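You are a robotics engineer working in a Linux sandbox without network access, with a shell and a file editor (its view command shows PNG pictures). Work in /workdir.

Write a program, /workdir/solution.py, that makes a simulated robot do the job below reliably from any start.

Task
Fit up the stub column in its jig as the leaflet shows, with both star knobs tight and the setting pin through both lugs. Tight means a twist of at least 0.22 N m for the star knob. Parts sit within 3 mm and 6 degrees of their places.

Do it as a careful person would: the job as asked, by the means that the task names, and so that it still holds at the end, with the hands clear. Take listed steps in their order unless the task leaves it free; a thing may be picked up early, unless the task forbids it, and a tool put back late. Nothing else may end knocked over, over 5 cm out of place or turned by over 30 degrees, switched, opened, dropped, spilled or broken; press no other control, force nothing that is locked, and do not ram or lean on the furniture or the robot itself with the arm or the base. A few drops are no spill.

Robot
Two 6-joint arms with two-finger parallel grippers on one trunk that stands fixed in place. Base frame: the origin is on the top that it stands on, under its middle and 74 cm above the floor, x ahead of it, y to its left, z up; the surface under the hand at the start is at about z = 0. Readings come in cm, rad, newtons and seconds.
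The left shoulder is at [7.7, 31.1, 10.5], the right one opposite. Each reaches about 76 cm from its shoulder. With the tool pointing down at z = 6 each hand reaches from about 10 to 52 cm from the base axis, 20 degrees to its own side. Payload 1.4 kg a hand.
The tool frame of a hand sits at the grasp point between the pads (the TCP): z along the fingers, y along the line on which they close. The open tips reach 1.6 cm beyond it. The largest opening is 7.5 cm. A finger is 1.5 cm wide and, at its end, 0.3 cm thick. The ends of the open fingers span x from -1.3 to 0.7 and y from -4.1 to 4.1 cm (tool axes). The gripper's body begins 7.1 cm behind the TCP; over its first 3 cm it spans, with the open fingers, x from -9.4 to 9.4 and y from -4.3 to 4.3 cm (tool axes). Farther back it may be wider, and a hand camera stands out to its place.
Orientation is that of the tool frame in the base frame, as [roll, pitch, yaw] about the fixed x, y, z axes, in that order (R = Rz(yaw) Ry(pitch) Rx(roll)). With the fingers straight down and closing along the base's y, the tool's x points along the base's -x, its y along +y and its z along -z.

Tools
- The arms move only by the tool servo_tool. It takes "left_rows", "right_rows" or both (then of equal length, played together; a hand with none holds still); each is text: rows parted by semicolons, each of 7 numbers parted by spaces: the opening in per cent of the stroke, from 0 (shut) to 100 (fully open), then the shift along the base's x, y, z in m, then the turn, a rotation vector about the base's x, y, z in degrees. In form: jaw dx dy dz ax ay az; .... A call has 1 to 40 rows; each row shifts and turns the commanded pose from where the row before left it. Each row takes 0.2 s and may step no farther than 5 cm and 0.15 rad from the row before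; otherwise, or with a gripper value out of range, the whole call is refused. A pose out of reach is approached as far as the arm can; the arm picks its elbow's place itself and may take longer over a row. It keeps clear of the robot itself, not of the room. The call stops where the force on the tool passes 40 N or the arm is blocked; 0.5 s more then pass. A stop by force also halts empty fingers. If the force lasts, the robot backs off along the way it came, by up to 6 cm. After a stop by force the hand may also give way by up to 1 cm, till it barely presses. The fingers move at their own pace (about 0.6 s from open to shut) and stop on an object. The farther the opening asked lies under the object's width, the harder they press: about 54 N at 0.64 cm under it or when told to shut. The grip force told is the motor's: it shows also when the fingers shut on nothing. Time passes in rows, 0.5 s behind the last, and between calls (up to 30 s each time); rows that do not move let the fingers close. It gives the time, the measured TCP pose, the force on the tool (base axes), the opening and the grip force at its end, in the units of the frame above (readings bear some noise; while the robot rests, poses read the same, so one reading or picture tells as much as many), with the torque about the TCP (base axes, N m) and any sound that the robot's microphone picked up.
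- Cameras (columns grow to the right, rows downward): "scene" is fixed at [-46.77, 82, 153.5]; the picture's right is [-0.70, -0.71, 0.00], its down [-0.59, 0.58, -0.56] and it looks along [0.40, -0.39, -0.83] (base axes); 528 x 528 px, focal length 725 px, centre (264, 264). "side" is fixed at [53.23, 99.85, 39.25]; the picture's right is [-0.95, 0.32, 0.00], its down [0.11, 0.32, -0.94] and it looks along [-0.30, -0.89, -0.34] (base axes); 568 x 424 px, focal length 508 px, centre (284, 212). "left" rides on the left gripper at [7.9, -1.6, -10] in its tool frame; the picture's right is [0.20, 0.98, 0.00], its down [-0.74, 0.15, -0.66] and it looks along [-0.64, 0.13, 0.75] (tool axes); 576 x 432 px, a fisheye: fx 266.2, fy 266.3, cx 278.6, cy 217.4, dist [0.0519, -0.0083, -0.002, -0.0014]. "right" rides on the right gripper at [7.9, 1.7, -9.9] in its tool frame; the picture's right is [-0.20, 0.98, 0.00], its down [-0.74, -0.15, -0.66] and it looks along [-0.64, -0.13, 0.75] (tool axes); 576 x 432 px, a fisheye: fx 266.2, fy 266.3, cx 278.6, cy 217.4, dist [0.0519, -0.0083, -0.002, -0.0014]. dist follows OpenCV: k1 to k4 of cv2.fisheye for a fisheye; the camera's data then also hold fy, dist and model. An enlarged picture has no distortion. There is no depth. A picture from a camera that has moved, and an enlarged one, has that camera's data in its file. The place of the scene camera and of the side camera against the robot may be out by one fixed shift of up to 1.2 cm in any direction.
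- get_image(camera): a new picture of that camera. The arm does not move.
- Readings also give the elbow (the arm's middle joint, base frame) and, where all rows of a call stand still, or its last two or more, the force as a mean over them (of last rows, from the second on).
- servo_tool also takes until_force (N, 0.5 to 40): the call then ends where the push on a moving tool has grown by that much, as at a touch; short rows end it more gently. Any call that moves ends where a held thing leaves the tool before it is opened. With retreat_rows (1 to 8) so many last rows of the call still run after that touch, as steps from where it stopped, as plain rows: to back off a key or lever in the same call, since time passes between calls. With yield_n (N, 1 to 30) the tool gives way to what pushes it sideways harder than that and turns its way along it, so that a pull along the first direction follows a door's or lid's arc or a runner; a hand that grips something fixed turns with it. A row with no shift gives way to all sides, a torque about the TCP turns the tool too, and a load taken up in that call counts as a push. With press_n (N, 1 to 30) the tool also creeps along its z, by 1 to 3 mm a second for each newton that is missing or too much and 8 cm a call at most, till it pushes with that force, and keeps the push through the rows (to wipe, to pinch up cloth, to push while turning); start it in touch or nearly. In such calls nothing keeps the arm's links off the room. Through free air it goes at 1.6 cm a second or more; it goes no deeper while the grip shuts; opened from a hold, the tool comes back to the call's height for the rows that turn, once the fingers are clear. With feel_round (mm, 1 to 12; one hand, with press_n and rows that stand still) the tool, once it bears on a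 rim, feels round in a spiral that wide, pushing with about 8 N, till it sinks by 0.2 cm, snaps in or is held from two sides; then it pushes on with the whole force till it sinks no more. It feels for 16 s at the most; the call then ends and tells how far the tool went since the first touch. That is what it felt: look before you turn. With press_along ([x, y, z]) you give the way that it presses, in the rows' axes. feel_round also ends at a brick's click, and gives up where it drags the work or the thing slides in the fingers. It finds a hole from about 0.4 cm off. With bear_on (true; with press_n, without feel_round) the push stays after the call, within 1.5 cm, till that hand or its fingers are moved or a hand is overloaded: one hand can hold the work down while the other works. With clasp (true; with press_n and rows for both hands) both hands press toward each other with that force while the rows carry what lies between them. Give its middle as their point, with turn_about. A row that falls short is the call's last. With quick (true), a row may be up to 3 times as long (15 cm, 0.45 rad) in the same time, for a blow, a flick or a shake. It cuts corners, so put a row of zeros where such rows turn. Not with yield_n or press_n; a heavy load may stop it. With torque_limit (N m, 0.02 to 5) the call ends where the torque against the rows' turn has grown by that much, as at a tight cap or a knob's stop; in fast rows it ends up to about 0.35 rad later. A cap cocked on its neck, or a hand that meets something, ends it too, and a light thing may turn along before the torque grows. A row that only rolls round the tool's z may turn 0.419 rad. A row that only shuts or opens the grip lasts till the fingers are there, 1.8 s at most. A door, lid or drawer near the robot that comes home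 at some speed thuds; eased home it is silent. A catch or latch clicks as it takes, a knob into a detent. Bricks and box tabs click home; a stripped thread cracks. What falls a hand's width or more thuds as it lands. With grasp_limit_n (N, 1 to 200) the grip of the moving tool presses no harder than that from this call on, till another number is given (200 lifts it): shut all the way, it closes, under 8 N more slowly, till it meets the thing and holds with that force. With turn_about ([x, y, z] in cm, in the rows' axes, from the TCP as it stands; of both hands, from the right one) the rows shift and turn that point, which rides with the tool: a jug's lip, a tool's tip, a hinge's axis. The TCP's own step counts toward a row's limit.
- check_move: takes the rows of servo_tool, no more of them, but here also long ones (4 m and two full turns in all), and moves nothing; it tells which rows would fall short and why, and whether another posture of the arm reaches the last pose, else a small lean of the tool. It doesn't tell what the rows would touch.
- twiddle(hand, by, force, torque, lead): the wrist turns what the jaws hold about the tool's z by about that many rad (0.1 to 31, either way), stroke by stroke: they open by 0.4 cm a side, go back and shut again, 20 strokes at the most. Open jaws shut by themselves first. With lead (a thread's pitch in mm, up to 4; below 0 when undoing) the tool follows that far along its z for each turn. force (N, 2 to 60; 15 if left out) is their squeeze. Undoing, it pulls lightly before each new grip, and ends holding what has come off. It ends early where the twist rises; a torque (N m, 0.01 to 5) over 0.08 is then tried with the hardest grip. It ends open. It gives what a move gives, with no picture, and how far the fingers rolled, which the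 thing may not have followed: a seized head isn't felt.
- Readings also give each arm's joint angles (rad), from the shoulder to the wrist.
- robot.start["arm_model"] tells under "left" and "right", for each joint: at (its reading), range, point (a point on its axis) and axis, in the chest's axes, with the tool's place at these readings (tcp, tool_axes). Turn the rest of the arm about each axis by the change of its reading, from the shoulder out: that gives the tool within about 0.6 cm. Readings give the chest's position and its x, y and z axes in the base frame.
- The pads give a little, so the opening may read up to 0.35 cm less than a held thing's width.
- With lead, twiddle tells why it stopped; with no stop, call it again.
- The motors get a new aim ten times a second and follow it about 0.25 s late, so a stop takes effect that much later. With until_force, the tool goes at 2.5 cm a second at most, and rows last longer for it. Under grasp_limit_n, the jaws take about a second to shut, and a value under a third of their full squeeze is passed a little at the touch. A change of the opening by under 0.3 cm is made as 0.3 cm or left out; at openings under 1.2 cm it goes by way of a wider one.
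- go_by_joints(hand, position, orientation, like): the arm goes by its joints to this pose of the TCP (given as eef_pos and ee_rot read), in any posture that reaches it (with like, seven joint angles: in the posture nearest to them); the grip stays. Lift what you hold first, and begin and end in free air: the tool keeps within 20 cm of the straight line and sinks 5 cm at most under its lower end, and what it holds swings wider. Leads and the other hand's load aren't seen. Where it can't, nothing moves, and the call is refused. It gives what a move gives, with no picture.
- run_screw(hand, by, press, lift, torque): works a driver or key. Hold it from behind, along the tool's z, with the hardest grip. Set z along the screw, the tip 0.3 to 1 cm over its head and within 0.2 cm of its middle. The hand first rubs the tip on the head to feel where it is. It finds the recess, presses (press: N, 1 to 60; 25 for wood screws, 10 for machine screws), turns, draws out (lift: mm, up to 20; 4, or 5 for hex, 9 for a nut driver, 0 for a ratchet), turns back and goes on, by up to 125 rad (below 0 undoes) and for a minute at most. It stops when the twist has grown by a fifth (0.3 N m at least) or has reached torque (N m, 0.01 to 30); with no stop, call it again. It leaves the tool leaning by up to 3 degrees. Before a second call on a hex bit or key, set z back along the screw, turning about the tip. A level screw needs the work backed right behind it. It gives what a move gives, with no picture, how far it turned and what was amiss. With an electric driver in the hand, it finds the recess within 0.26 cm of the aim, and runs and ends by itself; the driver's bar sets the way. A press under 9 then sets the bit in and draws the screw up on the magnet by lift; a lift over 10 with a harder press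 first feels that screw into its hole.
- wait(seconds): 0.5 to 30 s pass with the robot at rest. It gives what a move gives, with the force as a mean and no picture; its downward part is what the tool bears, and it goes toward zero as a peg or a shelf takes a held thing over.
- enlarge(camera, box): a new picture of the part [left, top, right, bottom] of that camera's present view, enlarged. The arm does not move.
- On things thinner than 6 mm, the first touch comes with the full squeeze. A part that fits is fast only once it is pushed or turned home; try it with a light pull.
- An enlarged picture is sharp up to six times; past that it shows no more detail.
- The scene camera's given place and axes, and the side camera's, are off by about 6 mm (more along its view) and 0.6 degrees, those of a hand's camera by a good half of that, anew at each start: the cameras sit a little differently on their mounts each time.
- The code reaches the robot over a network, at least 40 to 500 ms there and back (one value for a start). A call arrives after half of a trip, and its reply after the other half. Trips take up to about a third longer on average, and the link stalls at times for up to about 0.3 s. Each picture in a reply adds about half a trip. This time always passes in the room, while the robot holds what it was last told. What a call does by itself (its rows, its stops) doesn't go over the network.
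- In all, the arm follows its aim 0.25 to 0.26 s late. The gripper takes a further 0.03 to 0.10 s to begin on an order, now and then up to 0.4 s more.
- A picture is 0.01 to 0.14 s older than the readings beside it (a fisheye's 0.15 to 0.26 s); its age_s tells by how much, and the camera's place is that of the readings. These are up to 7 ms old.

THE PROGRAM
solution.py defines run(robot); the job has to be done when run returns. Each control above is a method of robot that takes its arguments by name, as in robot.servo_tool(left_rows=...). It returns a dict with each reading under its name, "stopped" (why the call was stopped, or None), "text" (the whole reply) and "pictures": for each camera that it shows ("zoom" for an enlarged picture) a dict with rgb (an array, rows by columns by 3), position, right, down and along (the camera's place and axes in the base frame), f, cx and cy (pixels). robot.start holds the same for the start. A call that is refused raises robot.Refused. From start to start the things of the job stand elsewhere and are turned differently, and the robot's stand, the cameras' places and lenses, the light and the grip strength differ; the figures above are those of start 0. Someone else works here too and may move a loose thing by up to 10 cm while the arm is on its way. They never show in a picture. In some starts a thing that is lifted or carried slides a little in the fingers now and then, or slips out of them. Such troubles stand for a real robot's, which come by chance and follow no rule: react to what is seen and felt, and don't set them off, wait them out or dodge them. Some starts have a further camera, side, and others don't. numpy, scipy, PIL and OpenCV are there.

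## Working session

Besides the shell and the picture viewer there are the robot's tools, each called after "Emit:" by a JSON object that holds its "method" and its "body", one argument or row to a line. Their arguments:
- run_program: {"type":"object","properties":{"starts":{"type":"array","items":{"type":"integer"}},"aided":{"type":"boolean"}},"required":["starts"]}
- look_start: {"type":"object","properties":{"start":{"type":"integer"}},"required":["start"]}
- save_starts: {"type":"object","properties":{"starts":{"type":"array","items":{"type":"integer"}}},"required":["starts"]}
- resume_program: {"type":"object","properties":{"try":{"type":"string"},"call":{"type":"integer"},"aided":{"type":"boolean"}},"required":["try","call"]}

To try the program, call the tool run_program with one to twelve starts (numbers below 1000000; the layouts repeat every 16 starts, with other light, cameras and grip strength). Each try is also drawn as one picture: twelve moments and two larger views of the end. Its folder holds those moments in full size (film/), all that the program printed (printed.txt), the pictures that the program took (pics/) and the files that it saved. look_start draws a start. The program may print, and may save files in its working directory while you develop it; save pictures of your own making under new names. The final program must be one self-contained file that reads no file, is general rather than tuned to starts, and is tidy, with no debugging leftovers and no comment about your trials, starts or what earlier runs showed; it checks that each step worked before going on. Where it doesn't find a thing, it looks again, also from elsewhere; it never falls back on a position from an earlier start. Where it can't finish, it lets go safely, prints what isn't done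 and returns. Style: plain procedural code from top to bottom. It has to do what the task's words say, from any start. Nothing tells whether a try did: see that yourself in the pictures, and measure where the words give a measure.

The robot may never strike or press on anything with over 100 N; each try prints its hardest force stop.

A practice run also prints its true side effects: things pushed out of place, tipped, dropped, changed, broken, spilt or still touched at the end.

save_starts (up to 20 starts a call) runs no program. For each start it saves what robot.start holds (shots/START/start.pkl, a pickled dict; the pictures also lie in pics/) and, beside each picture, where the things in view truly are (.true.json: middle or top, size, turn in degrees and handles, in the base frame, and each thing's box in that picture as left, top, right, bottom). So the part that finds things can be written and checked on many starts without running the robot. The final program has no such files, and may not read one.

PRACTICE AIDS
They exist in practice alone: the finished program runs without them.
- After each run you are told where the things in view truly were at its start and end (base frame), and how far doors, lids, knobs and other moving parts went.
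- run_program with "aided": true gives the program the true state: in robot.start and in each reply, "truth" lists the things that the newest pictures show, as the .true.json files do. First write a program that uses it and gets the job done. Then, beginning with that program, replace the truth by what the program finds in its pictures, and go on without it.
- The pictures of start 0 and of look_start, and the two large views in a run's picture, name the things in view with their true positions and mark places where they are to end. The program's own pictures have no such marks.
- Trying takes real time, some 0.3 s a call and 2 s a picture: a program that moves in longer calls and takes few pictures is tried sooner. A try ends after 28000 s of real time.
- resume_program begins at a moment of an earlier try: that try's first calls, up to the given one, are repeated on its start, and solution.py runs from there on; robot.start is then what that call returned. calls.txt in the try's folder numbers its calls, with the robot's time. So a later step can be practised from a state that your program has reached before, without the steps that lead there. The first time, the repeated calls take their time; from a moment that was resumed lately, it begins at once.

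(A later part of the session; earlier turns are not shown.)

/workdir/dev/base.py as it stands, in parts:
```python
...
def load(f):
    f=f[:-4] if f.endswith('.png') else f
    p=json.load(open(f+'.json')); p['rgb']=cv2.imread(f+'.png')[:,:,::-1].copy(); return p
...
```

View /tmp/m1.png

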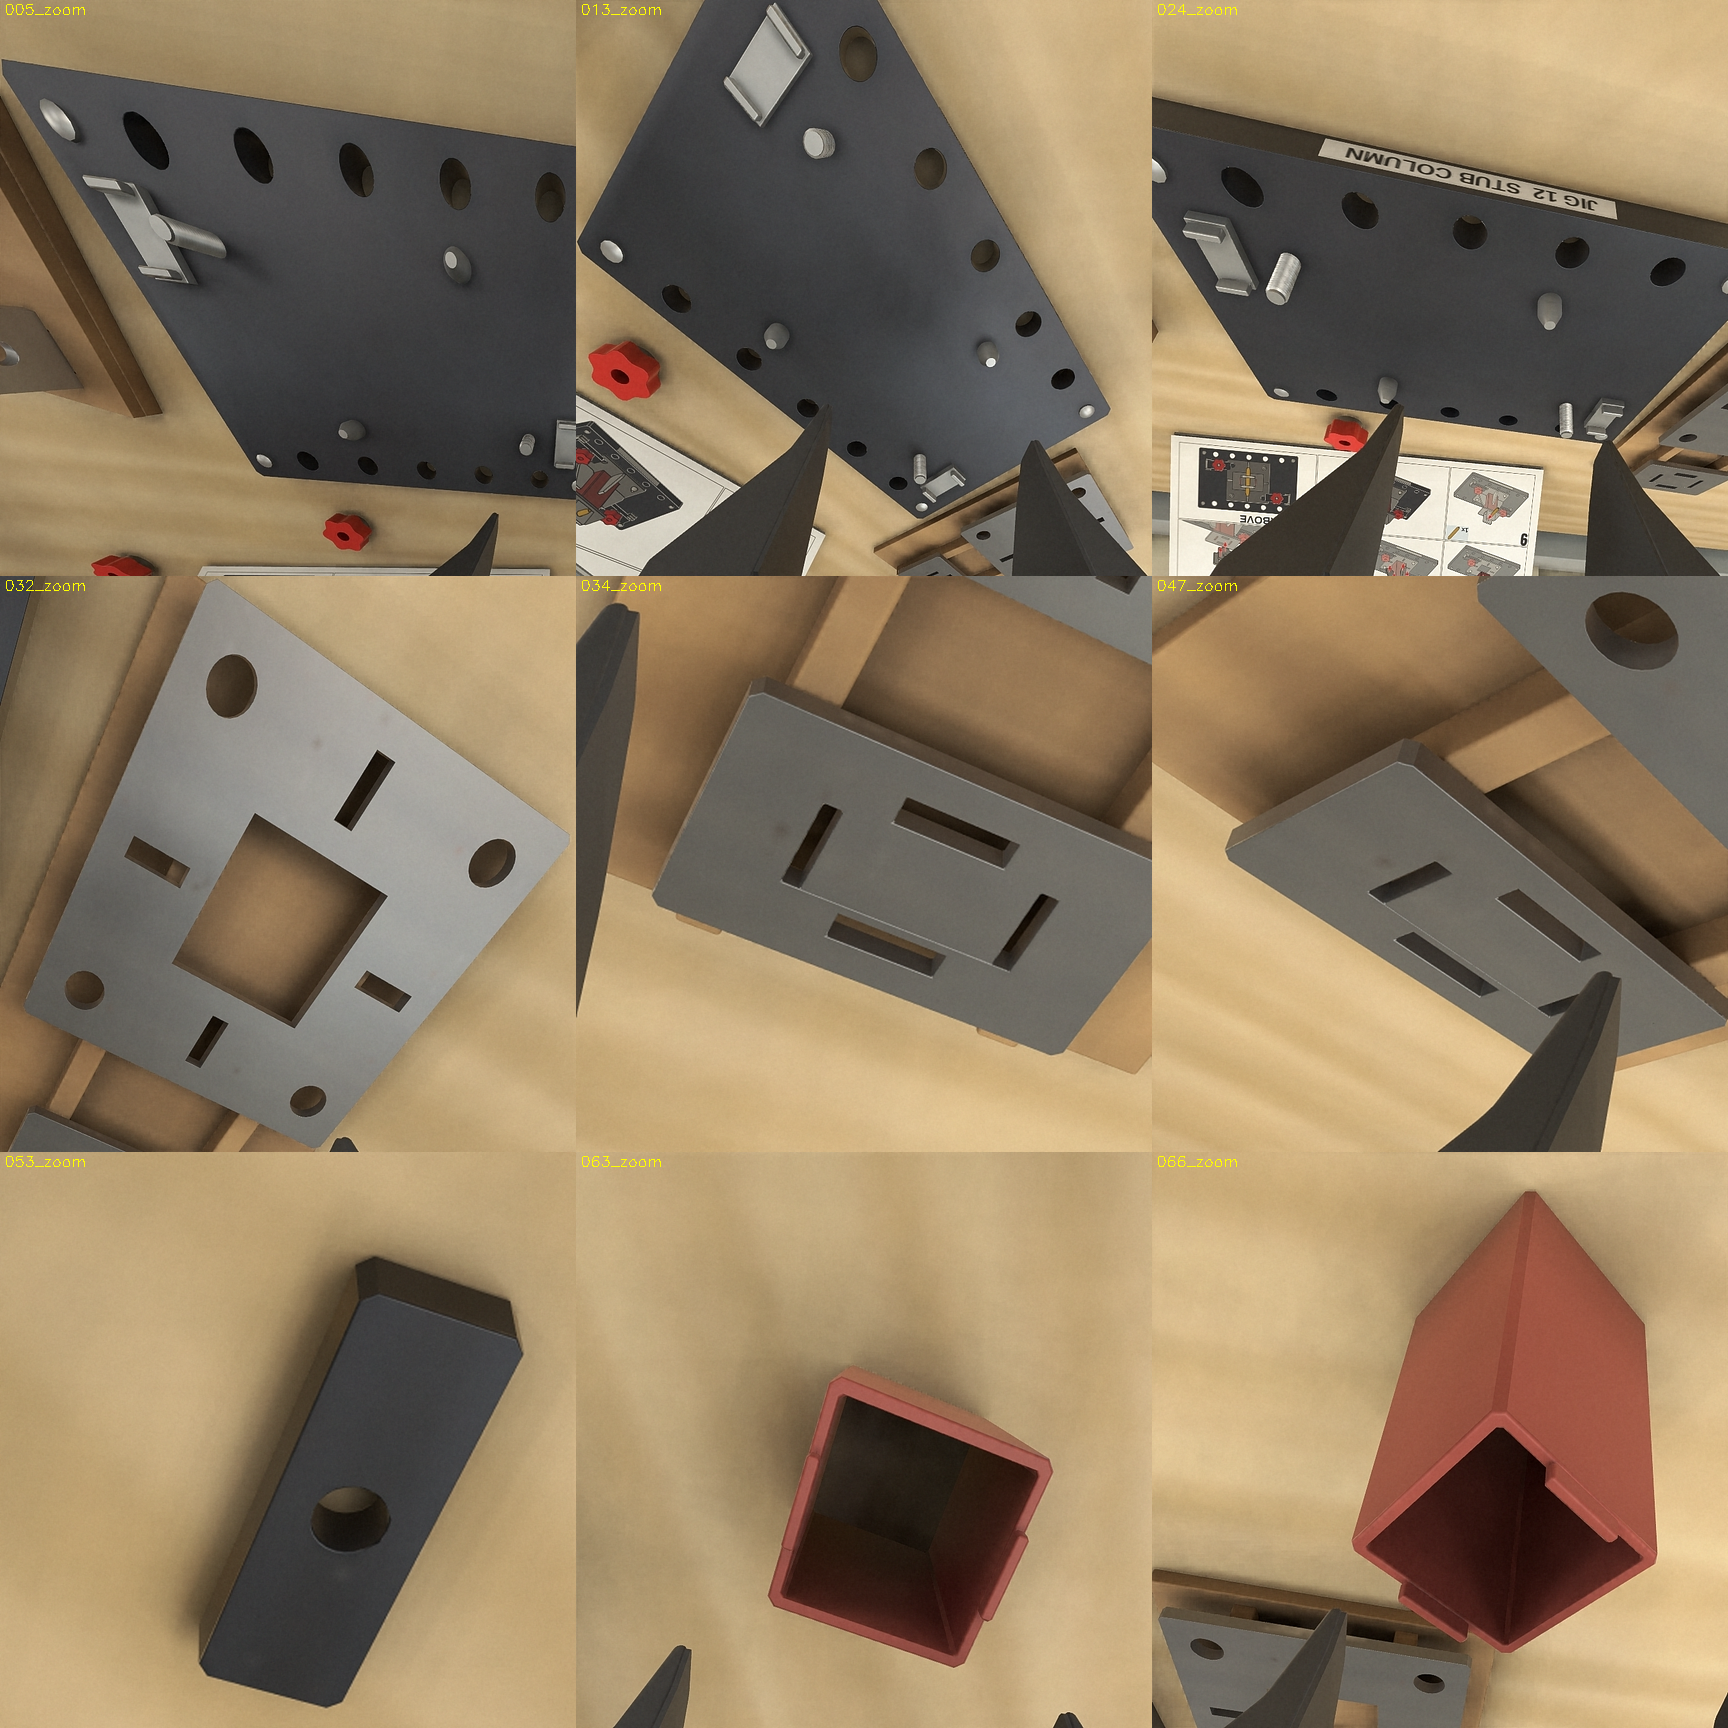

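View /tmp/m2.png

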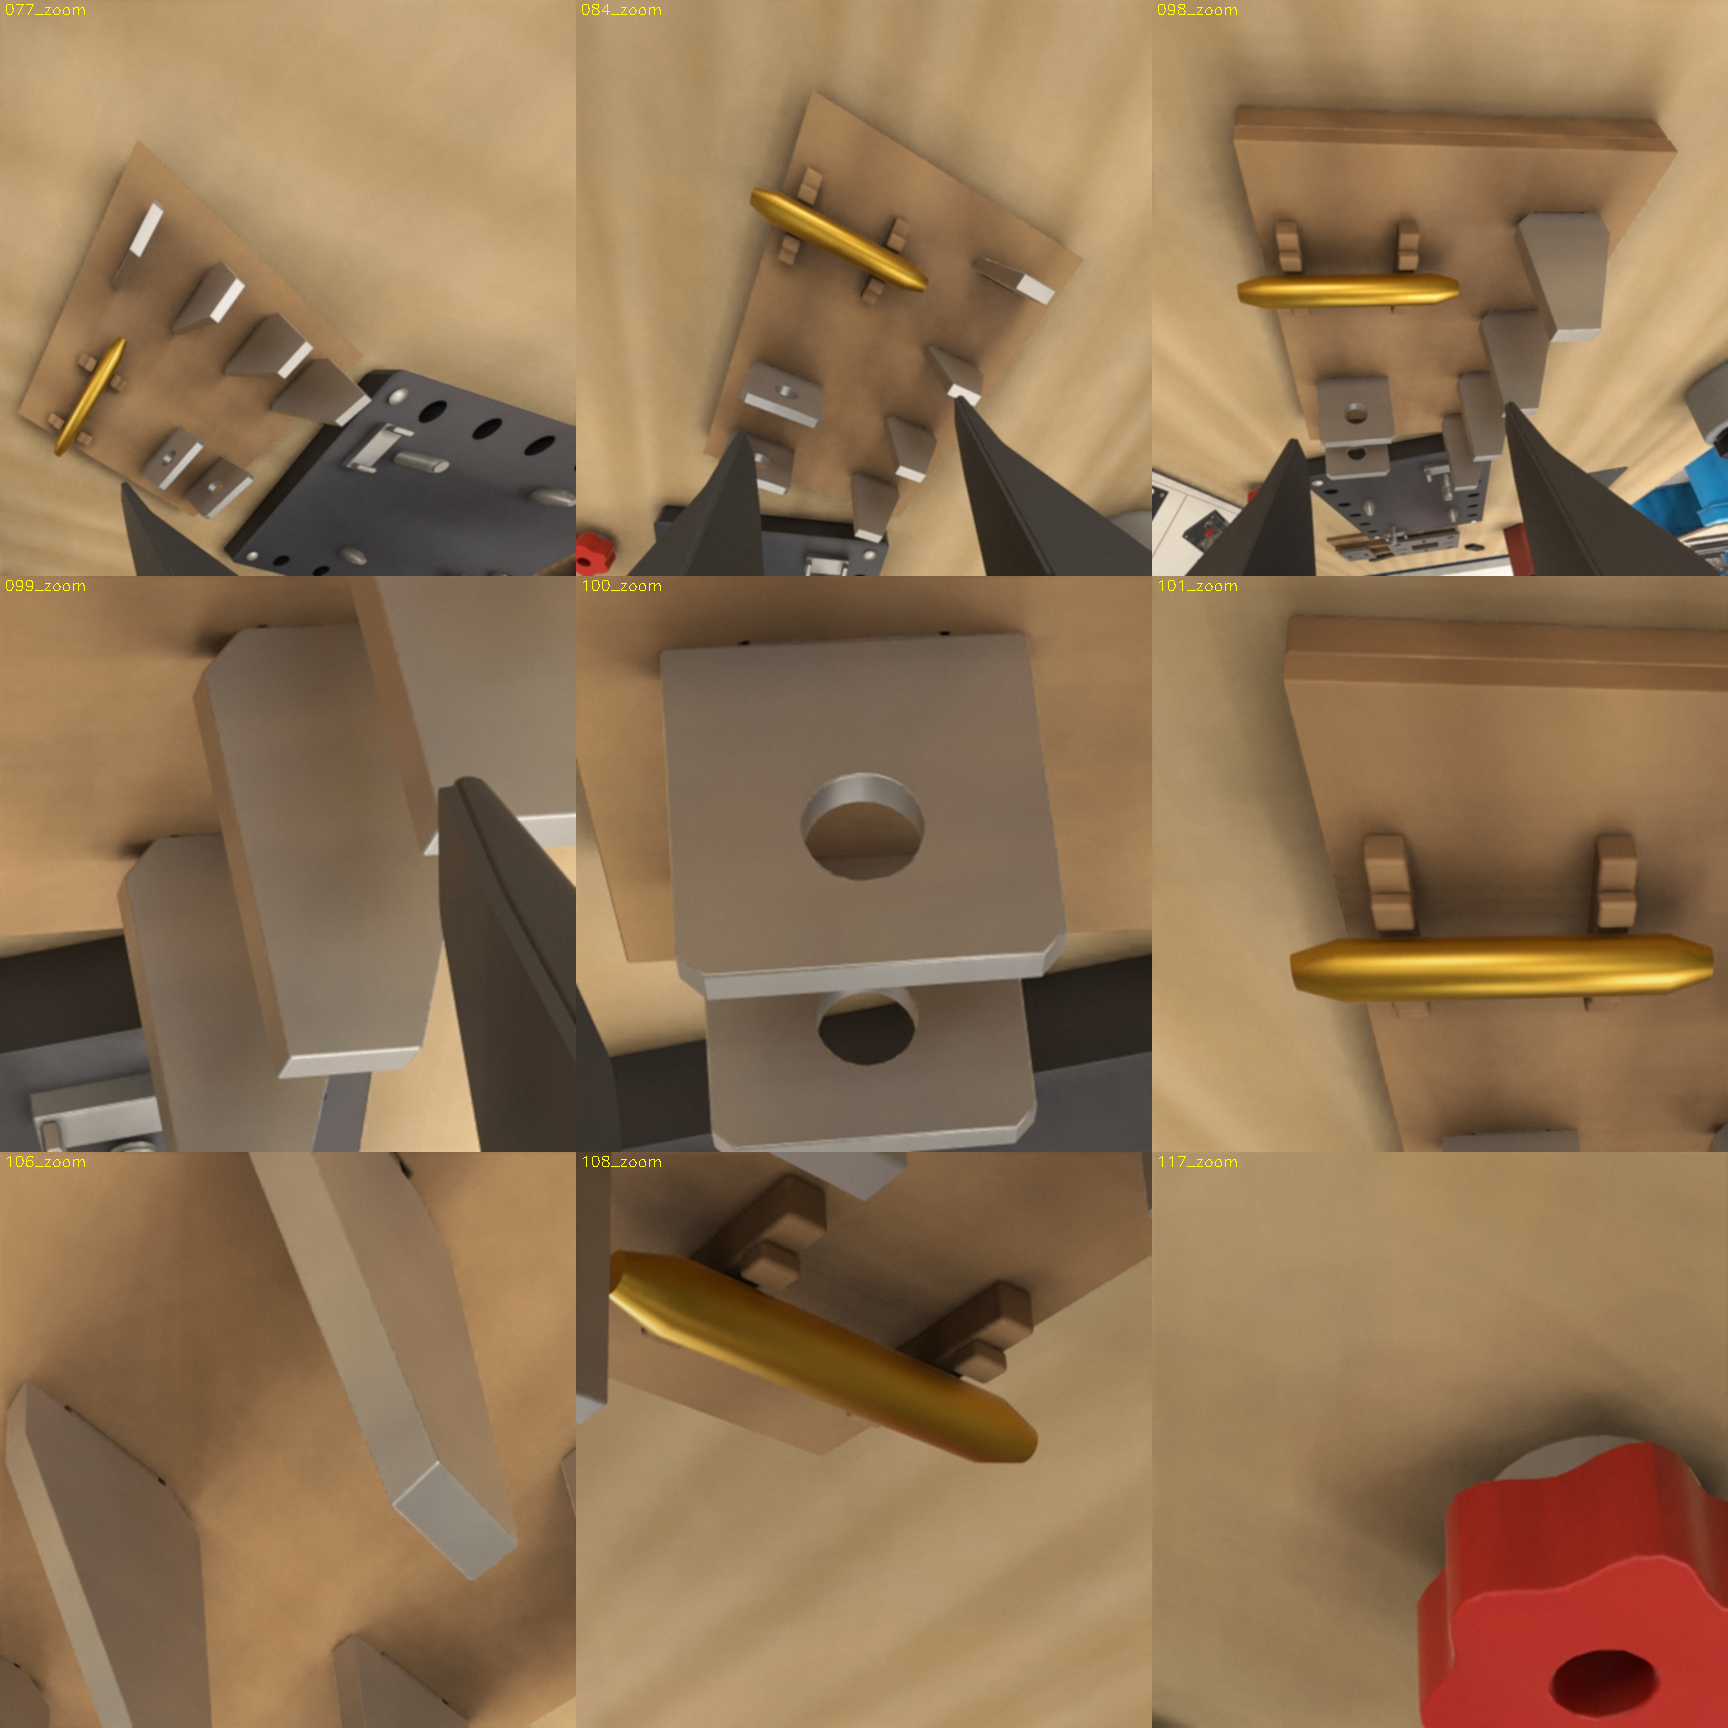

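```bash
cd /workdir/dev; cat > geo.py <<'E'
import numpy as np
import cv2
from scipy.spatial.transform import Rotation

# ---------------------------------------------------------------- poses (cm, degrees)

def pose(position=(0, 0, 0), rotation=None):
    M = np.eye(4)
    M[:3, 3] = position
    if rotation is not None:
        M[:3, :3] = rotation
    return M


def shift(x=0.0, y=0.0, z=0.0):
    return pose((x, y, z))


def turn(axis, degrees):
    return pose(rotation=Rotation.from_euler(axis, degrees, degrees=True).as_matrix())


def flat(x, y, z, yaw):
    return shift(x, y, z) @ turn('z', yaw)


def inverse(M):
    return pose(-M[:3, :3].T @ M[:3, 3], M[:3, :3].T)


def apply(M, points):
    return np.asarray(points, float) @ M[:3, :3].T + M[:3, 3]


def from_twist(v):
    return pose(v[:3], Rotation.from_rotvec(v[3:]).as_matrix())


def to_twist(M):
    return np.r_[M[:3, 3], Rotation.from_matrix(M[:3, :3]).as_rotvec()]


def yaw_of(M):
    return np.degrees(np.arctan2(M[1, 0], M[0, 0]))


def wrap(angle, period=360.0):
    return (angle + period / 2) % period - period / 2


def unit(v):
    return v / (np.linalg.norm(v, axis=-1, keepdims=True) + 1e-12)


# ---------------------------------------------------------------- cameras

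def camera_pose(picture):
    u, _, vt = np.linalg.svd(np.array([picture['right'], picture['down'], picture['along']], float).T)
    return pose(picture['position'], u @ vt)


def project(picture, P):
    """Pixels of points given in the camera's own frame."""
    if 'dist' not in picture:
        return picture['f'] * P[..., :2] / np.maximum(P[..., 2:], 1e-3) + (picture['cx'], picture['cy'])
    r = np.hypot(P[..., 0], P[..., 1]) + 1e-9
    angle = np.minimum(np.arctan2(r, P[..., 2]), 1.5)
    k, a = picture['dist'], angle * angle
    scale = angle * (1 + a * (k[0] + a * (k[1] + a * (k[2] + a * k[3])))) / r
    return P[..., :2] * scale[..., None] * (picture['f'], picture['fy']) + (picture['cx'], picture['cy'])


def sight(picture, pixels):
    """Unit rays of pixels, in the camera's own frame."""
    xy = (np.asarray(pixels, float) - (picture['cx'], picture['cy'])) / (picture['f'], picture.get('fy', picture['f']))
    if 'dist' not in picture:
        return unit(np.concatenate([xy, np.ones_like(xy[..., :1])], -1))
    r = np.linalg.norm(xy, axis=-1, keepdims=True) + 1e-9
    angle, k = r.copy(), picture['dist']
    for _ in range(8):
        a = angle * angle
        angle = r / (1 + a * (k[0] + a * (k[1] + a * (k[2] + a * k[3]))))
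    return np.concatenate([xy / r * np.sin(angle), np.cos(angle)], -1)


def on_level(picture, camera, pixels, z):
    d = sight(picture, pixels) @ camera[:3, :3].T
    return camera[:3, 3] + d * ((z - camera[2, 3]) / np.minimum(d[..., 2], -1e-3))[..., None]


# ---------------------------------------------------------------- solids

def solid(faces):
    """A mesh from plane faces; each is a list of loops, the outer one anticlockwise from outside."""
    triangles, owner, normals, sides = [], [], [], {}
    for loops in faces:
        outer = np.array(loops[0], float)
        normal = unit(np.cross(outer, np.roll(outer, -1, 0)).sum(0))
        for loop in loops:
            loop = np.array(loop, float)
            for i in range(1, len(loop) - 1):
                triangles.append(loop[[0, i, i + 1]])
                owner.append(len(normals))
            for a, b in zip(loop, np.roll(loop, -1, 0)):
                key = frozenset((tuple(a.round(6)), tuple(b.round(6))))
                sides.setdefault(key, [a, b]).append(normal)
        normals.append(normal)
    edges = np.array([s for s in sides.values() if len(s) == 4])
    return {'triangles': np.array(triangles), 'owner': np.array(owner), 'normals': np.array(normals)[owner],
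            'edges': edges[:, :2], 'beside': edges[:, 2:]}


def anticlockwise(outline):
    p = np.array(outline, float)
    q = np.roll(p, -1, 0)
    return p if (p[:, 0] * q[:, 1] - p[:, 1] * q[:, 0]).sum() > 0 else p[::-1]


def prism(outline, z0, z1, holes=()):
    loops = [anticlockwise(outline)] + [anticlockwise(h)[::-1] for h in holes]
    faces = [[[(x, y, z1) for x, y in loop] for loop in loops], [[(x, y, z0) for x, y in loop[::-1]] for loop in loops]]
    for loop in loops:
        for a, b in zip(loop, np.roll(loop, -1, 0)):
            faces.append([[(*a, z0), (*b, z0), (*b, z1), (*a, z1)]])
    return solid(faces)


def loft(rings):
    """A solid through rings of points, each anticlockwise about the way to the next."""
    faces = [[rings[0][::-1]], [rings[-1]]]
    for low, high in zip(rings, rings[1:]):
        for i in range(len(low)):
            faces.append([[low[i - 1], low[i], high[i], high[i - 1]]])
    return solid(faces)


def circle(x, y, radius, n=20):
    a = np.arange(n) * 2 * np.pi / n
    return np.c_[x + radius * np.cos(a), y + radius * np.sin(a)]


def oblong(x, y, length, width, chamfer=0.0):
    a, b, c = length / 2, width / 2, chamfer
    if not c:
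        return np.array([(-a, -b), (a, -b), (a, b), (-a, b)]) + (x, y)
    return np.array([(c - a, -b), (a - c, -b), (a, c - b), (a, b - c), (a - c, b), (c - a, b), (-a, b - c), (-a, c - b)]) + (x, y)


def lathe(x, y, profile, n=20):
    return loft([[(*p, z) for p in circle(x, y, radius, n)] for radius, z in profile])


def moved(mesh, M):
    R = M[:3, :3].T
    return dict(mesh, triangles=apply(M, mesh['triangles']), edges=apply(M, mesh['edges']),
                normals=mesh['normals'] @ R, beside=mesh['beside'] @ R)


def joined(meshes):
    first = np.cumsum([0] + [m['owner'][-1] + 1 for m in meshes])
    whole = {key: np.concatenate([m[key] for m in meshes]) for key in ('triangles', 'normals', 'edges', 'beside')}
    return dict(whole, owner=np.concatenate([m['owner'] + n for m, n in zip(meshes, first)]))


def hidden(points, mesh, eye, slack=0.04):
    """Which points the mesh hides from the eye; all three are in one frame."""
    corners = mesh['triangles'] - eye
    depth = np.einsum('ij,ij->i', corners[:, 0], mesh['normals'])
    front = depth < 0
    covered = np.zeros(len(points), bool)
    if not front.any() or not len(points):
        return covered
    corners, normals, depth = corners[front], mesh['normals'][front], depth[front]
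    distance = np.linalg.norm(points - eye, axis=1)
    rays = (points - eye) / distance[:, None]
    spokes = unit(corners.reshape(-1, 3))
    middle = unit(spokes.mean(0))
    cone = (spokes @ middle).min()
    near = np.flatnonzero(rays @ middle >= (cone if cone > 0 else -1))
    rays = rays[near] + (1.1e-6, 2.3e-6, 0.7e-6)
    above = sum((rays @ np.cross(corners[:, i - 1], corners[:, i]).T > 0).astype(np.int8) for i in range(3))
    starts = np.flatnonzero(np.diff(mesh['owner'][front], prepend=-1))
    winding = np.add.reduceat((above == 0).astype(np.int8) - (above == 3), starts, axis=1)
    reach = depth[starts] / np.minimum(rays @ normals[starts].T, -1e-9)
    covered[near] = ((winding != 0) & (reach < distance[near, None] - slack)).any(1)
    return covered
E
cat > meas.py <<'E'
# offline measuring: parametric multi-view edge fit
from geo import *
from base import load
from scipy.optimize import least_squares
def samples(mesh,eye,step):
    e=mesh['edges']; mid=e.mean(1)
    fr=np.einsum('ijk,ik->ij',mesh['beside'],unit(eye-mid))>0
    sharp=np.einsum('ij,ij->i',mesh['beside'][:,0],mesh['beside'][:,1])<0.85
    ok=np.flatnonzero(np.where(sharp,fr.any(1),fr[:,0]!=fr[:,1]))
    L=np.linalg.norm(e[ok,1]-e[ok,0],axis=1); n=np.maximum(1,(L/step).astype(int))
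    idx=np.repeat(ok,n); t=(np.arange(n.sum())-np.repeat(np.cumsum(n)-n,n)+.5)/np.repeat(n,n)
    P=e[idx,0]+(e[idx,1]-e[idx,0])*t[:,None]
    v=~hidden(P,mesh,eye)
    return idx[v],t[v]
def pts(mesh,idx,t):
    e=mesh['edges']; return e[idx,0]+(e[idx,1]-e[idx,0])*t[:,None], unit(e[idx,1]-e[idx,0])
def match(p,uv,nr,R,blur=0.8):
    im=cv2.GaussianBlur(p['rgb'].astype(np.float32),(0,0),blur)
    o=np.arange(-R-2,R+3); tg=np.c_[-nr[:,1],nr[:,0]]
    prof=0
    for s in(-1.5,0,1.5):
        q=(uv[:,None]+nr[:,None]*o[None,:,None]+tg[:,None]*s-0.5).astype(np.float32)
        prof=prof+cv2.remap(im,q[...,0],q[...,1],cv2.INTER_LINEAR,borderMode=cv2.BORDER_REPLICATE)/3
    g=np.linalg.norm(prof[:,2:]-prof[:,:-2],axis=2)/2
    pk=(g[:,1:-1]>=g[:,2:])&(g[:,1:-1]>g[:,:-2])
    sc=np.where(pk,np.minimum(g[:,1:-1],12)*np.exp(-0.5*(o[2:-2]/(0.6*R))**2),0)
    k=sc.argmax(1); i=np.arange(len(k)); a,b,c=g[i,k],g[i,k+1],g[i,k+2]
    return o[2:-2][k]+0.5*(a-c)/np.minimum(a-2*b+c,-1e-6), (sc[i,k]>0)&(b>2.5)
def fitall(build,par,free,views,radii=(12,8,5,3,3),step=0.25,group=None):
    """views: list of [pic, cam<-object pose]; group: same camera index"""
    par=dict(par); group=group or list(range(len(views))); G=sorted(set(group))
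    for R in radii:
        mesh=build(par); obs=[]
        for p,M in views:
            idx,t=samples(mesh,inverse(M)[:3,3],step); P,D=pts(mesh,idx,t)
            uv=project(p,apply(M,P)); tg=unit(project(p,apply(M,P+D*.01))-uv); nr=np.c_[-tg[:,1],tg[:,0]]
            H,W=p['rgb'].shape[:2]; ok=(uv>3).all(1)&(uv<(W-3,H-3)).all(1)
            idx,t,uv,nr=idx[ok],t[ok],uv[ok],nr[ok]
            d,ok=match(p,uv,nr,R,max(.8,R/8)); obs.append((idx[ok],t[ok],(uv+nr*d[:,None])[ok],nr[ok]))
        fr=free if R<=8 else []
        dm=[build(dict(par,**{k:par[k]+1e-3}))['edges'] for k in fr]; dm=[(x-mesh['edges'])/1e-3 for x in dm]
        def res(x):
            m=dict(edges=mesh['edges']+sum(a*b for a,b in zip(x[:len(fr)],dm))); out=[]
            for (p,M),(idx,t,uv,nr),g in zip(views,obs,group):
                k=len(fr)+6*G.index(g); P,_=pts(m,idx,t)
                out.append(((project(p,apply(M@from_twist(x[k:k+6]),P))-uv)*nr).sum(1))
            return np.concatenate(out+[x[:len(fr)]*3,x[len(fr):]*.3])
        s=least_squares(res,np.zeros(len(fr)+6*len(G)),loss='cauchy',f_scale=R/6,max_nfev=15)
        for k,v in zip(fr,s.x): par[k]+=v
        for v,g in zip(views,group):
            k=len(fr)+6*G.index(g); v[1]=v[1]@from_twist(s.x[k:k+6])
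    print('median px',np.median(abs(s.fun)).round(2),{k:round(float(par[k]),3) for k in free})
    return par
def draw(p,mesh,M,col=(0,255,0),im=None,step=0.12):
    im=p['rgb'][:,:,::-1].copy() if im is None else im
    idx,t=samples(mesh,inverse(M)[:3,3],step); uv=project(p,apply(M,pts(mesh,idx,t)[0]))
    for u,v in uv:
        if 0<=u<im.shape[1] and 0<=v<im.shape[0]: im[int(v),int(u)]=col
    return im
def sheet(ims,out,cols=3):
    h=max(i.shape[0] for i in ims); w=max(i.shape[1] for i in ims)
    M=np.zeros((-(-len(ims)//cols)*h,cols*w,3),np.uint8)
    for k,i in enumerate(ims): r,c=divmod(k,cols); M[r*h:r*h+i.shape[0],c*w:c*w+i.shape[1]]=i
    cv2.imwrite(out,M)
def pnp(p,P,uv,M0):
    s=least_squares(lambda x:(project(p,apply(M0@from_twist(x),P))-uv).ravel(),np.zeros(6)); 
    return M0@from_twist(s.x),np.abs(s.fun).max()
def coarse(p,mesh,M,R=60,step=2,rots=(-4,-2,0,2,4),scales=(0.94,0.97,1,1.03,1.06)):
    idx,t=samples(mesh,inverse(M)[:3,3],0.4); P,D=pts(mesh,idx,t)
    g=cv2.GaussianBlur(p['rgb'].astype(np.float32),(0,0),1.5); gx=cv2.Sobel(g,-1,1,0)/8; gy=cv2.Sobel(g,-1,0,1)/8
    maps=[]
    for k in range(8):
        a=k*np.pi/8; n=np.linalg.norm(gx*np.cos(a)+gy*np.sin(a),axis=2); tt=np.linalg.norm(-gx*np.sin(a)+gy*np.cos(a),axis=2)
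        maps.append(cv2.GaussianBlur(np.clip((n-1.5*tt)/6,0,1),(0,0),2.5))
    maps=np.array(maps); H,W=maps.shape[1:]; best=(-1,)
    o=np.arange(-R,R+1,step*2); 
    for r in rots:
      for s in scales:
        M1=M@turn('z',r); M1[:3,3]*=s
        uv=project(p,apply(M1,P)); tg=project(p,apply(M1,P+D*.01))-uv; b=np.round((np.arctan2(tg[:,1],tg[:,0])+np.pi/2)/(np.pi/8)).astype(int)%8
        u=np.clip(uv[:,0,None].astype(int)+o,0,W-1); v=np.clip(uv[:,1,None].astype(int)+o,0,H-1)
        maps[:,0]=maps[:,-1]=maps[:,:,0]=maps[:,:,-1]=0
        sc=maps[b[:,None,None],v[:,:,None],u[:,None,:]].sum(0); j,i=np.unravel_index(sc.argmax(),sc.shape)
        if sc.max()>best[0]: best=(sc.max(),uv+(o[i],o[j]),M1)
    uv=best[1]; ok=(uv>0).all(1)&(uv<(W,H)).all(1)
    M1=best[2]; x=least_squares(lambda x:(project(p,apply(pose(x)@M1,P[ok]))-uv[ok]).ravel(),np.zeros(3)).x
    return pose(x)@M1
E
cat > m_sole.py <<'E'
from meas import *
D='../runs/004_start8/pics/'
def sole(q):
    holes=[oblong(0,0,q['win'],q['win'])]+[circle(a*q['hx'],b*q['hx'],q['hr']) for a in(-1,1) for b in(-1,1)]
    holes+=[oblong(a*q['sx'],0,q['sl'],q['sw']) for a in(-1,1)]+[oblong(0,a*q['sx'],q['sw'],q['sl']) for a in(-1,1)]
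    return prism(oblong(0,0,13,13,q['ch']),0,q['th'],holes)
def head(q):
    holes=[oblong(a*q['tx'],0,q['tw'],q['tl']) for a in(-1,1)]+[oblong(0,a*q['ly'],q['ll'],q['lw']) for a in(-1,1)]
    return prism(oblong(0,0,9.4,5.6,q['ch']),0,q['th'],holes)
for build,q,W,ns,R in((sole,dict(win=5.1,hx=4.9,hr=.7,sx=4.3,sl=2.0,sw=.7,ch=.3,th=.6),flat(33.1,40.3,2,-93),(32,37,42,46),60),(head,dict(tx=2.35,tw=.45,tl=2.5,ly=1.6,ll=2.5,lw=.7,ch=.3,th=.6),flat(46.1,39.6,2,-93),(34,38,43,47),110)):
    V=[]
    for n in ns:
        p=load(D+f'{n:03d}_zoom'); V.append([p,coarse(p,build(q),inverse(camera_pose(p))@W,R)])
    q=fitall(build,q,list(q),V,radii=(16,12,8,8,8,5,3,3))
    for p,M in V:
        E=W@inverse(M)@inverse(camera_pose(p)); C=W@inverse(M)
        print((C[:3,3]-camera_pose(p)[:3,3]).round(2),np.degrees(to_twist(E)[3:]).round(2))
    globals().setdefault('ims',[]).extend(draw(p,build(q),M) for p,M in V[:3])
sheet(ims,'/tmp/m1.png')
E
time python3 m_sole.py
```

```text
median px 0.09 {'win': 5.109, 'hx': 4.803, 'hr': 0.705, 'sx': 4.502, 'sl': 2.006, 'sw': 0.664, 'ch': 0.194, 'th': 0.591}
[-0.01 -0.38  0.19] [-0.57  0.33 -1.47]
[ 0.22 -0.55  0.06] [-0.34  0.41 -1.52]
[-0.23 -0.02  0.03] [-0.77  0.83 -1.2 ]
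[-0.14 -0.44 -0.09] [-0.1   0.94 -1.3 ]
median px 0.21 {'tx': 2.353, 'tw': 0.416, 'tl': 2.1, 'ly': 1.605, 'll': 2.422, 'lw': 0.66, 'ch': 0.196, 'th': 0.555}
[-0.12 -0.48  0.11] [-0.39  0.09 -1.43]
[ 1.48 -1.3  -0.09] [ 1.64  3.52 -0.63]
[-0.27  0.04 -0.06] [-0.95  0.62 -1.29]
[-0.16 -0.47 -0.08] [-0.07  0.98 -1.33]
real	0m5.619s
user	0m7.625s
sys	0m0.359s
```

View /tmp/m1.png

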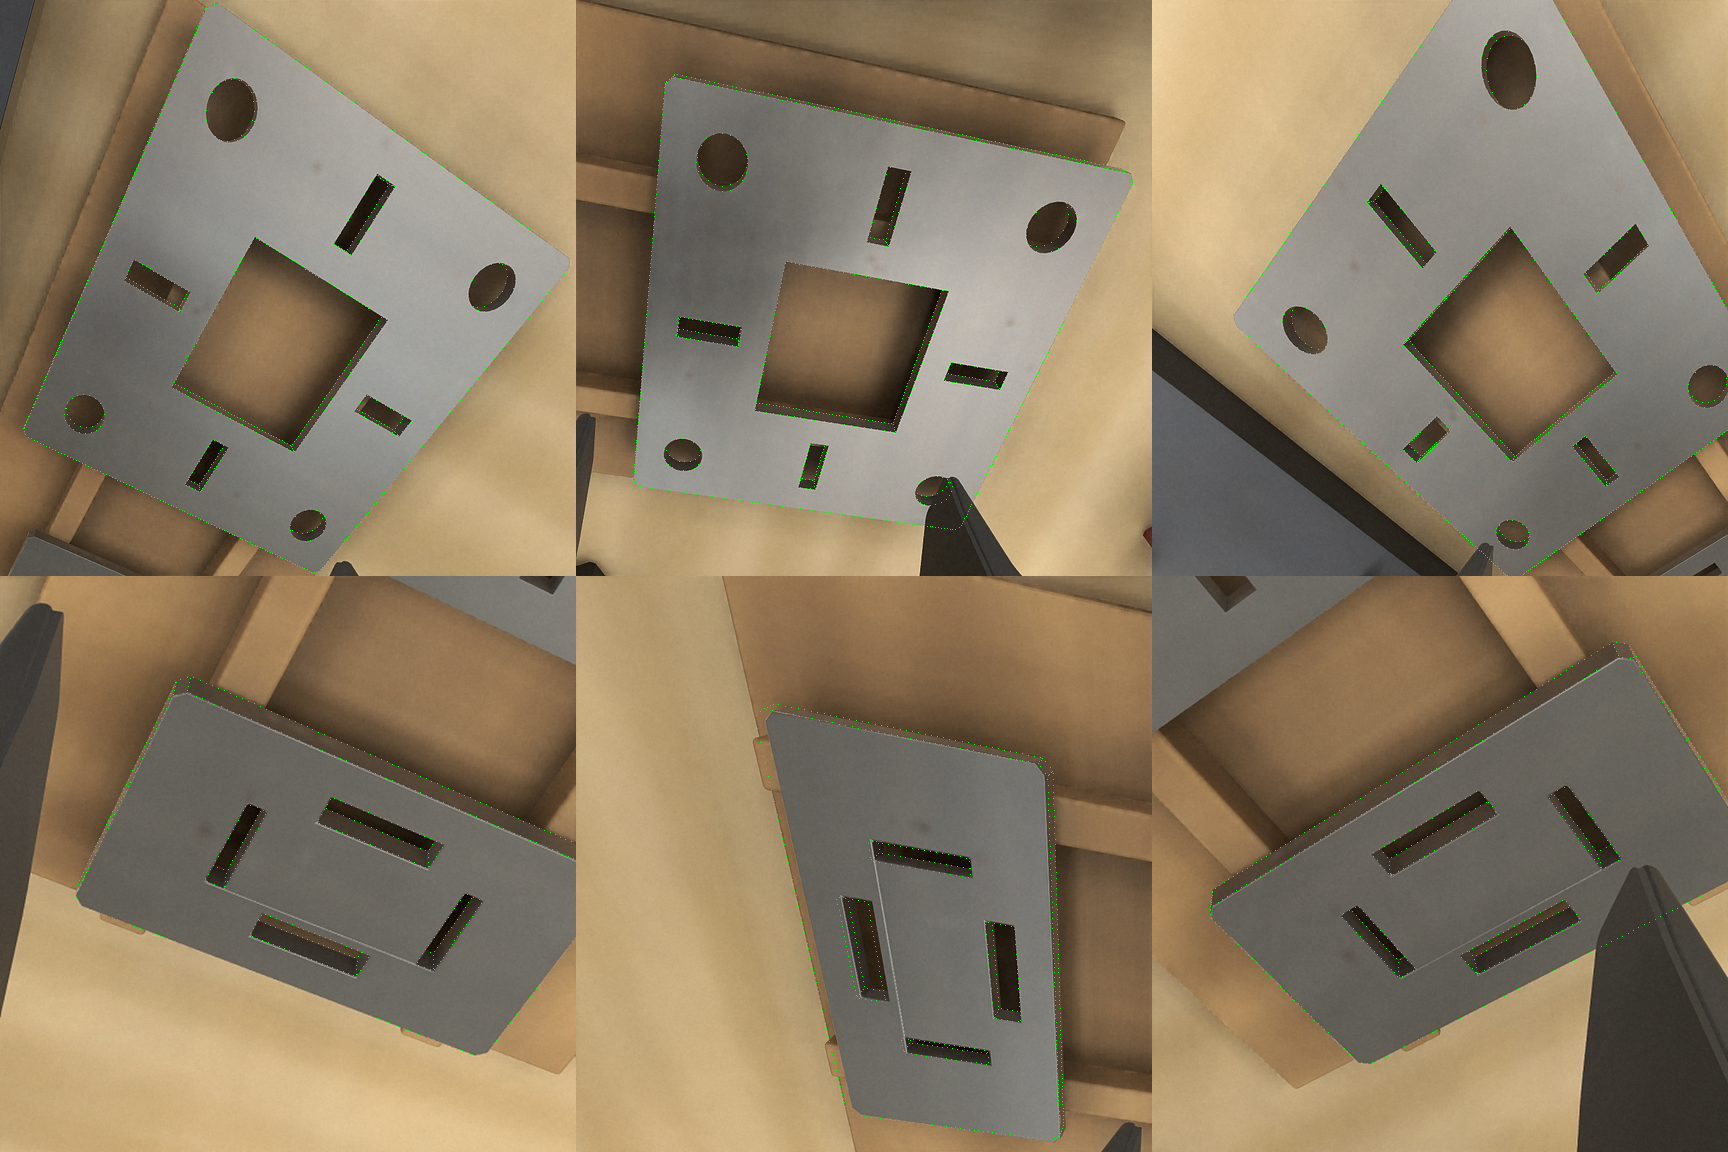

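```bash
cd /workdir/dev; cat > m_jig.py <<'E'
from meas import *
D='../runs/004_start8/pics/'
def jig(q):
    z=q['z']
    holes=[circle(a*q['hx'],b*q['hy'],q['hr']) for a in(-1,1) for b in(-2,-1,0,1,2)]
    L=[prism(oblong(0,0,q['w'],q['l'],q['ch']),0,z,holes)]
    for a in(-1,1):
        L.append(lathe(a*4.8,-a*4.8,[(q['dr'],z),(q['dr'],z+q['dh1']),(q['dr2'],z+q['dh2'])]))
        L.append(lathe(a*q['sx'],a*q['sy'],[(q['sr'],z),(q['sr'],z+q['sh'])]))
        L.append(prism(oblong(a*q['sx'],a*q['by'],q['bw'],q['bl']),z,z+q['bh']))
        for b in(-1,1):
            L.append(prism(oblong(a*q['sx']+b*q['cx'],a*q['by'],q['cw'],q['cl']),z+q['bh'],z+q['chh']))
            L.append(lathe(a*q['kx'],b*q['ky'],[(q['kr'],z),(q['kr'],z+.02)]))
    return joined(L)
q=dict(z=1.8,hx=7.5,hy=5,hr=.8,w=19,l=30,ch=.4,dr=.65,dh1=.8,dr2=.3,dh2=1.8,sx=4.6,sy=9.1,sr=.5,sh=3.,by=11.8,bw=4,bl=2,bh=.6,cx=1.6,cw=.5,cl=1.8,chh=1.2,kx=8.1,ky=13.6,kr=.6)
# initial pose by clicked bolts
W=flat(31.7,15.3,0,0.6)
p=load('../runs/002_start8/pics/011_zoom'); 
V=[]
for f in [D+'005_zoom',D+'013_zoom',D+'019_zoom',D+'024_zoom','../runs/003_start8/pics/078_zoom','../runs/002_start8/pics/011_zoom']:
    p=load(f); V.append([p,coarse(p,jig(q),inverse(camera_pose(p))@W,40)])
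fr=[k for k in q]
q=fitall(jig,q,['z','hx','hy','w','l','kx','ky','sx','sy','by'],V,radii=(12,8,8,8,8,8))
q=fitall(jig,q,fr,V,radii=(8,8,8,5,5,3,3))
for p,M in V:
    E=W@inverse(M)@inverse(camera_pose(p)); C=W@inverse(M)
    print((C[:3,3]-camera_pose(p)[:3,3]).round(2),np.degrees(to_twist(E)[3:]).round(2))
sheet([draw(p,jig(q),M) for p,M in V],'/tmp/m1.png')
import pickle; pickle.dump((q,[M for p,M in V]),open('/tmp/jig.pkl','wb'))
E
time python3 m_jig.py
```

```text
median px 0.26 {'z': 1.964, 'hx': 7.831, 'hy': 5.02, 'w': 19.063, 'l': 30.098, 'kx': 8.152, 'ky': 13.681, 'sx': 4.521, 'sy': 9.034, 'by': 12.218}
median px 0.16 {'z': 1.97, 'hx': 7.796, 'hy': 5.001, 'hr': 0.811, 'w': 18.979, 'l': 29.976, 'ch': 0.401, 'dr': 0.649, 'dh1': 0.923, 'dr2': 0.3, 'dh2': 1.724, 'sx': 4.498, 'sy': 9.0, 'sr': 0.489, 'sh': 2.619, 'by': 12.121, 'bw': 3.541, 'bl': 1.783, 'bh': 0.546, 'cx': 1.565, 'cw': 0.403, 'cl': 1.546, 'chh': 1.216, 'kx': 8.073, 'ky': 13.611, 'kr': 0.493}
[-0.47  0.08  0.15] [-0.18  0.5  -0.67]
[-0.23 -0.1  -0.13] [ 0.64  0.24 -0.92]
[-0.43  0.53  0.11] [ 0.51  0.82 -0.63]
[-0.41  0.12 -0.32] [ 1.35  0.33 -0.71]
[-0.29  0.06  0.04] [ 0.43  0.23 -0.74]
[ 0.74  0.92 -0.99] [-0.13 -0.07  0.12]
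real	0m19.263s
user	0m29.166s
sys	0m0.163s
```

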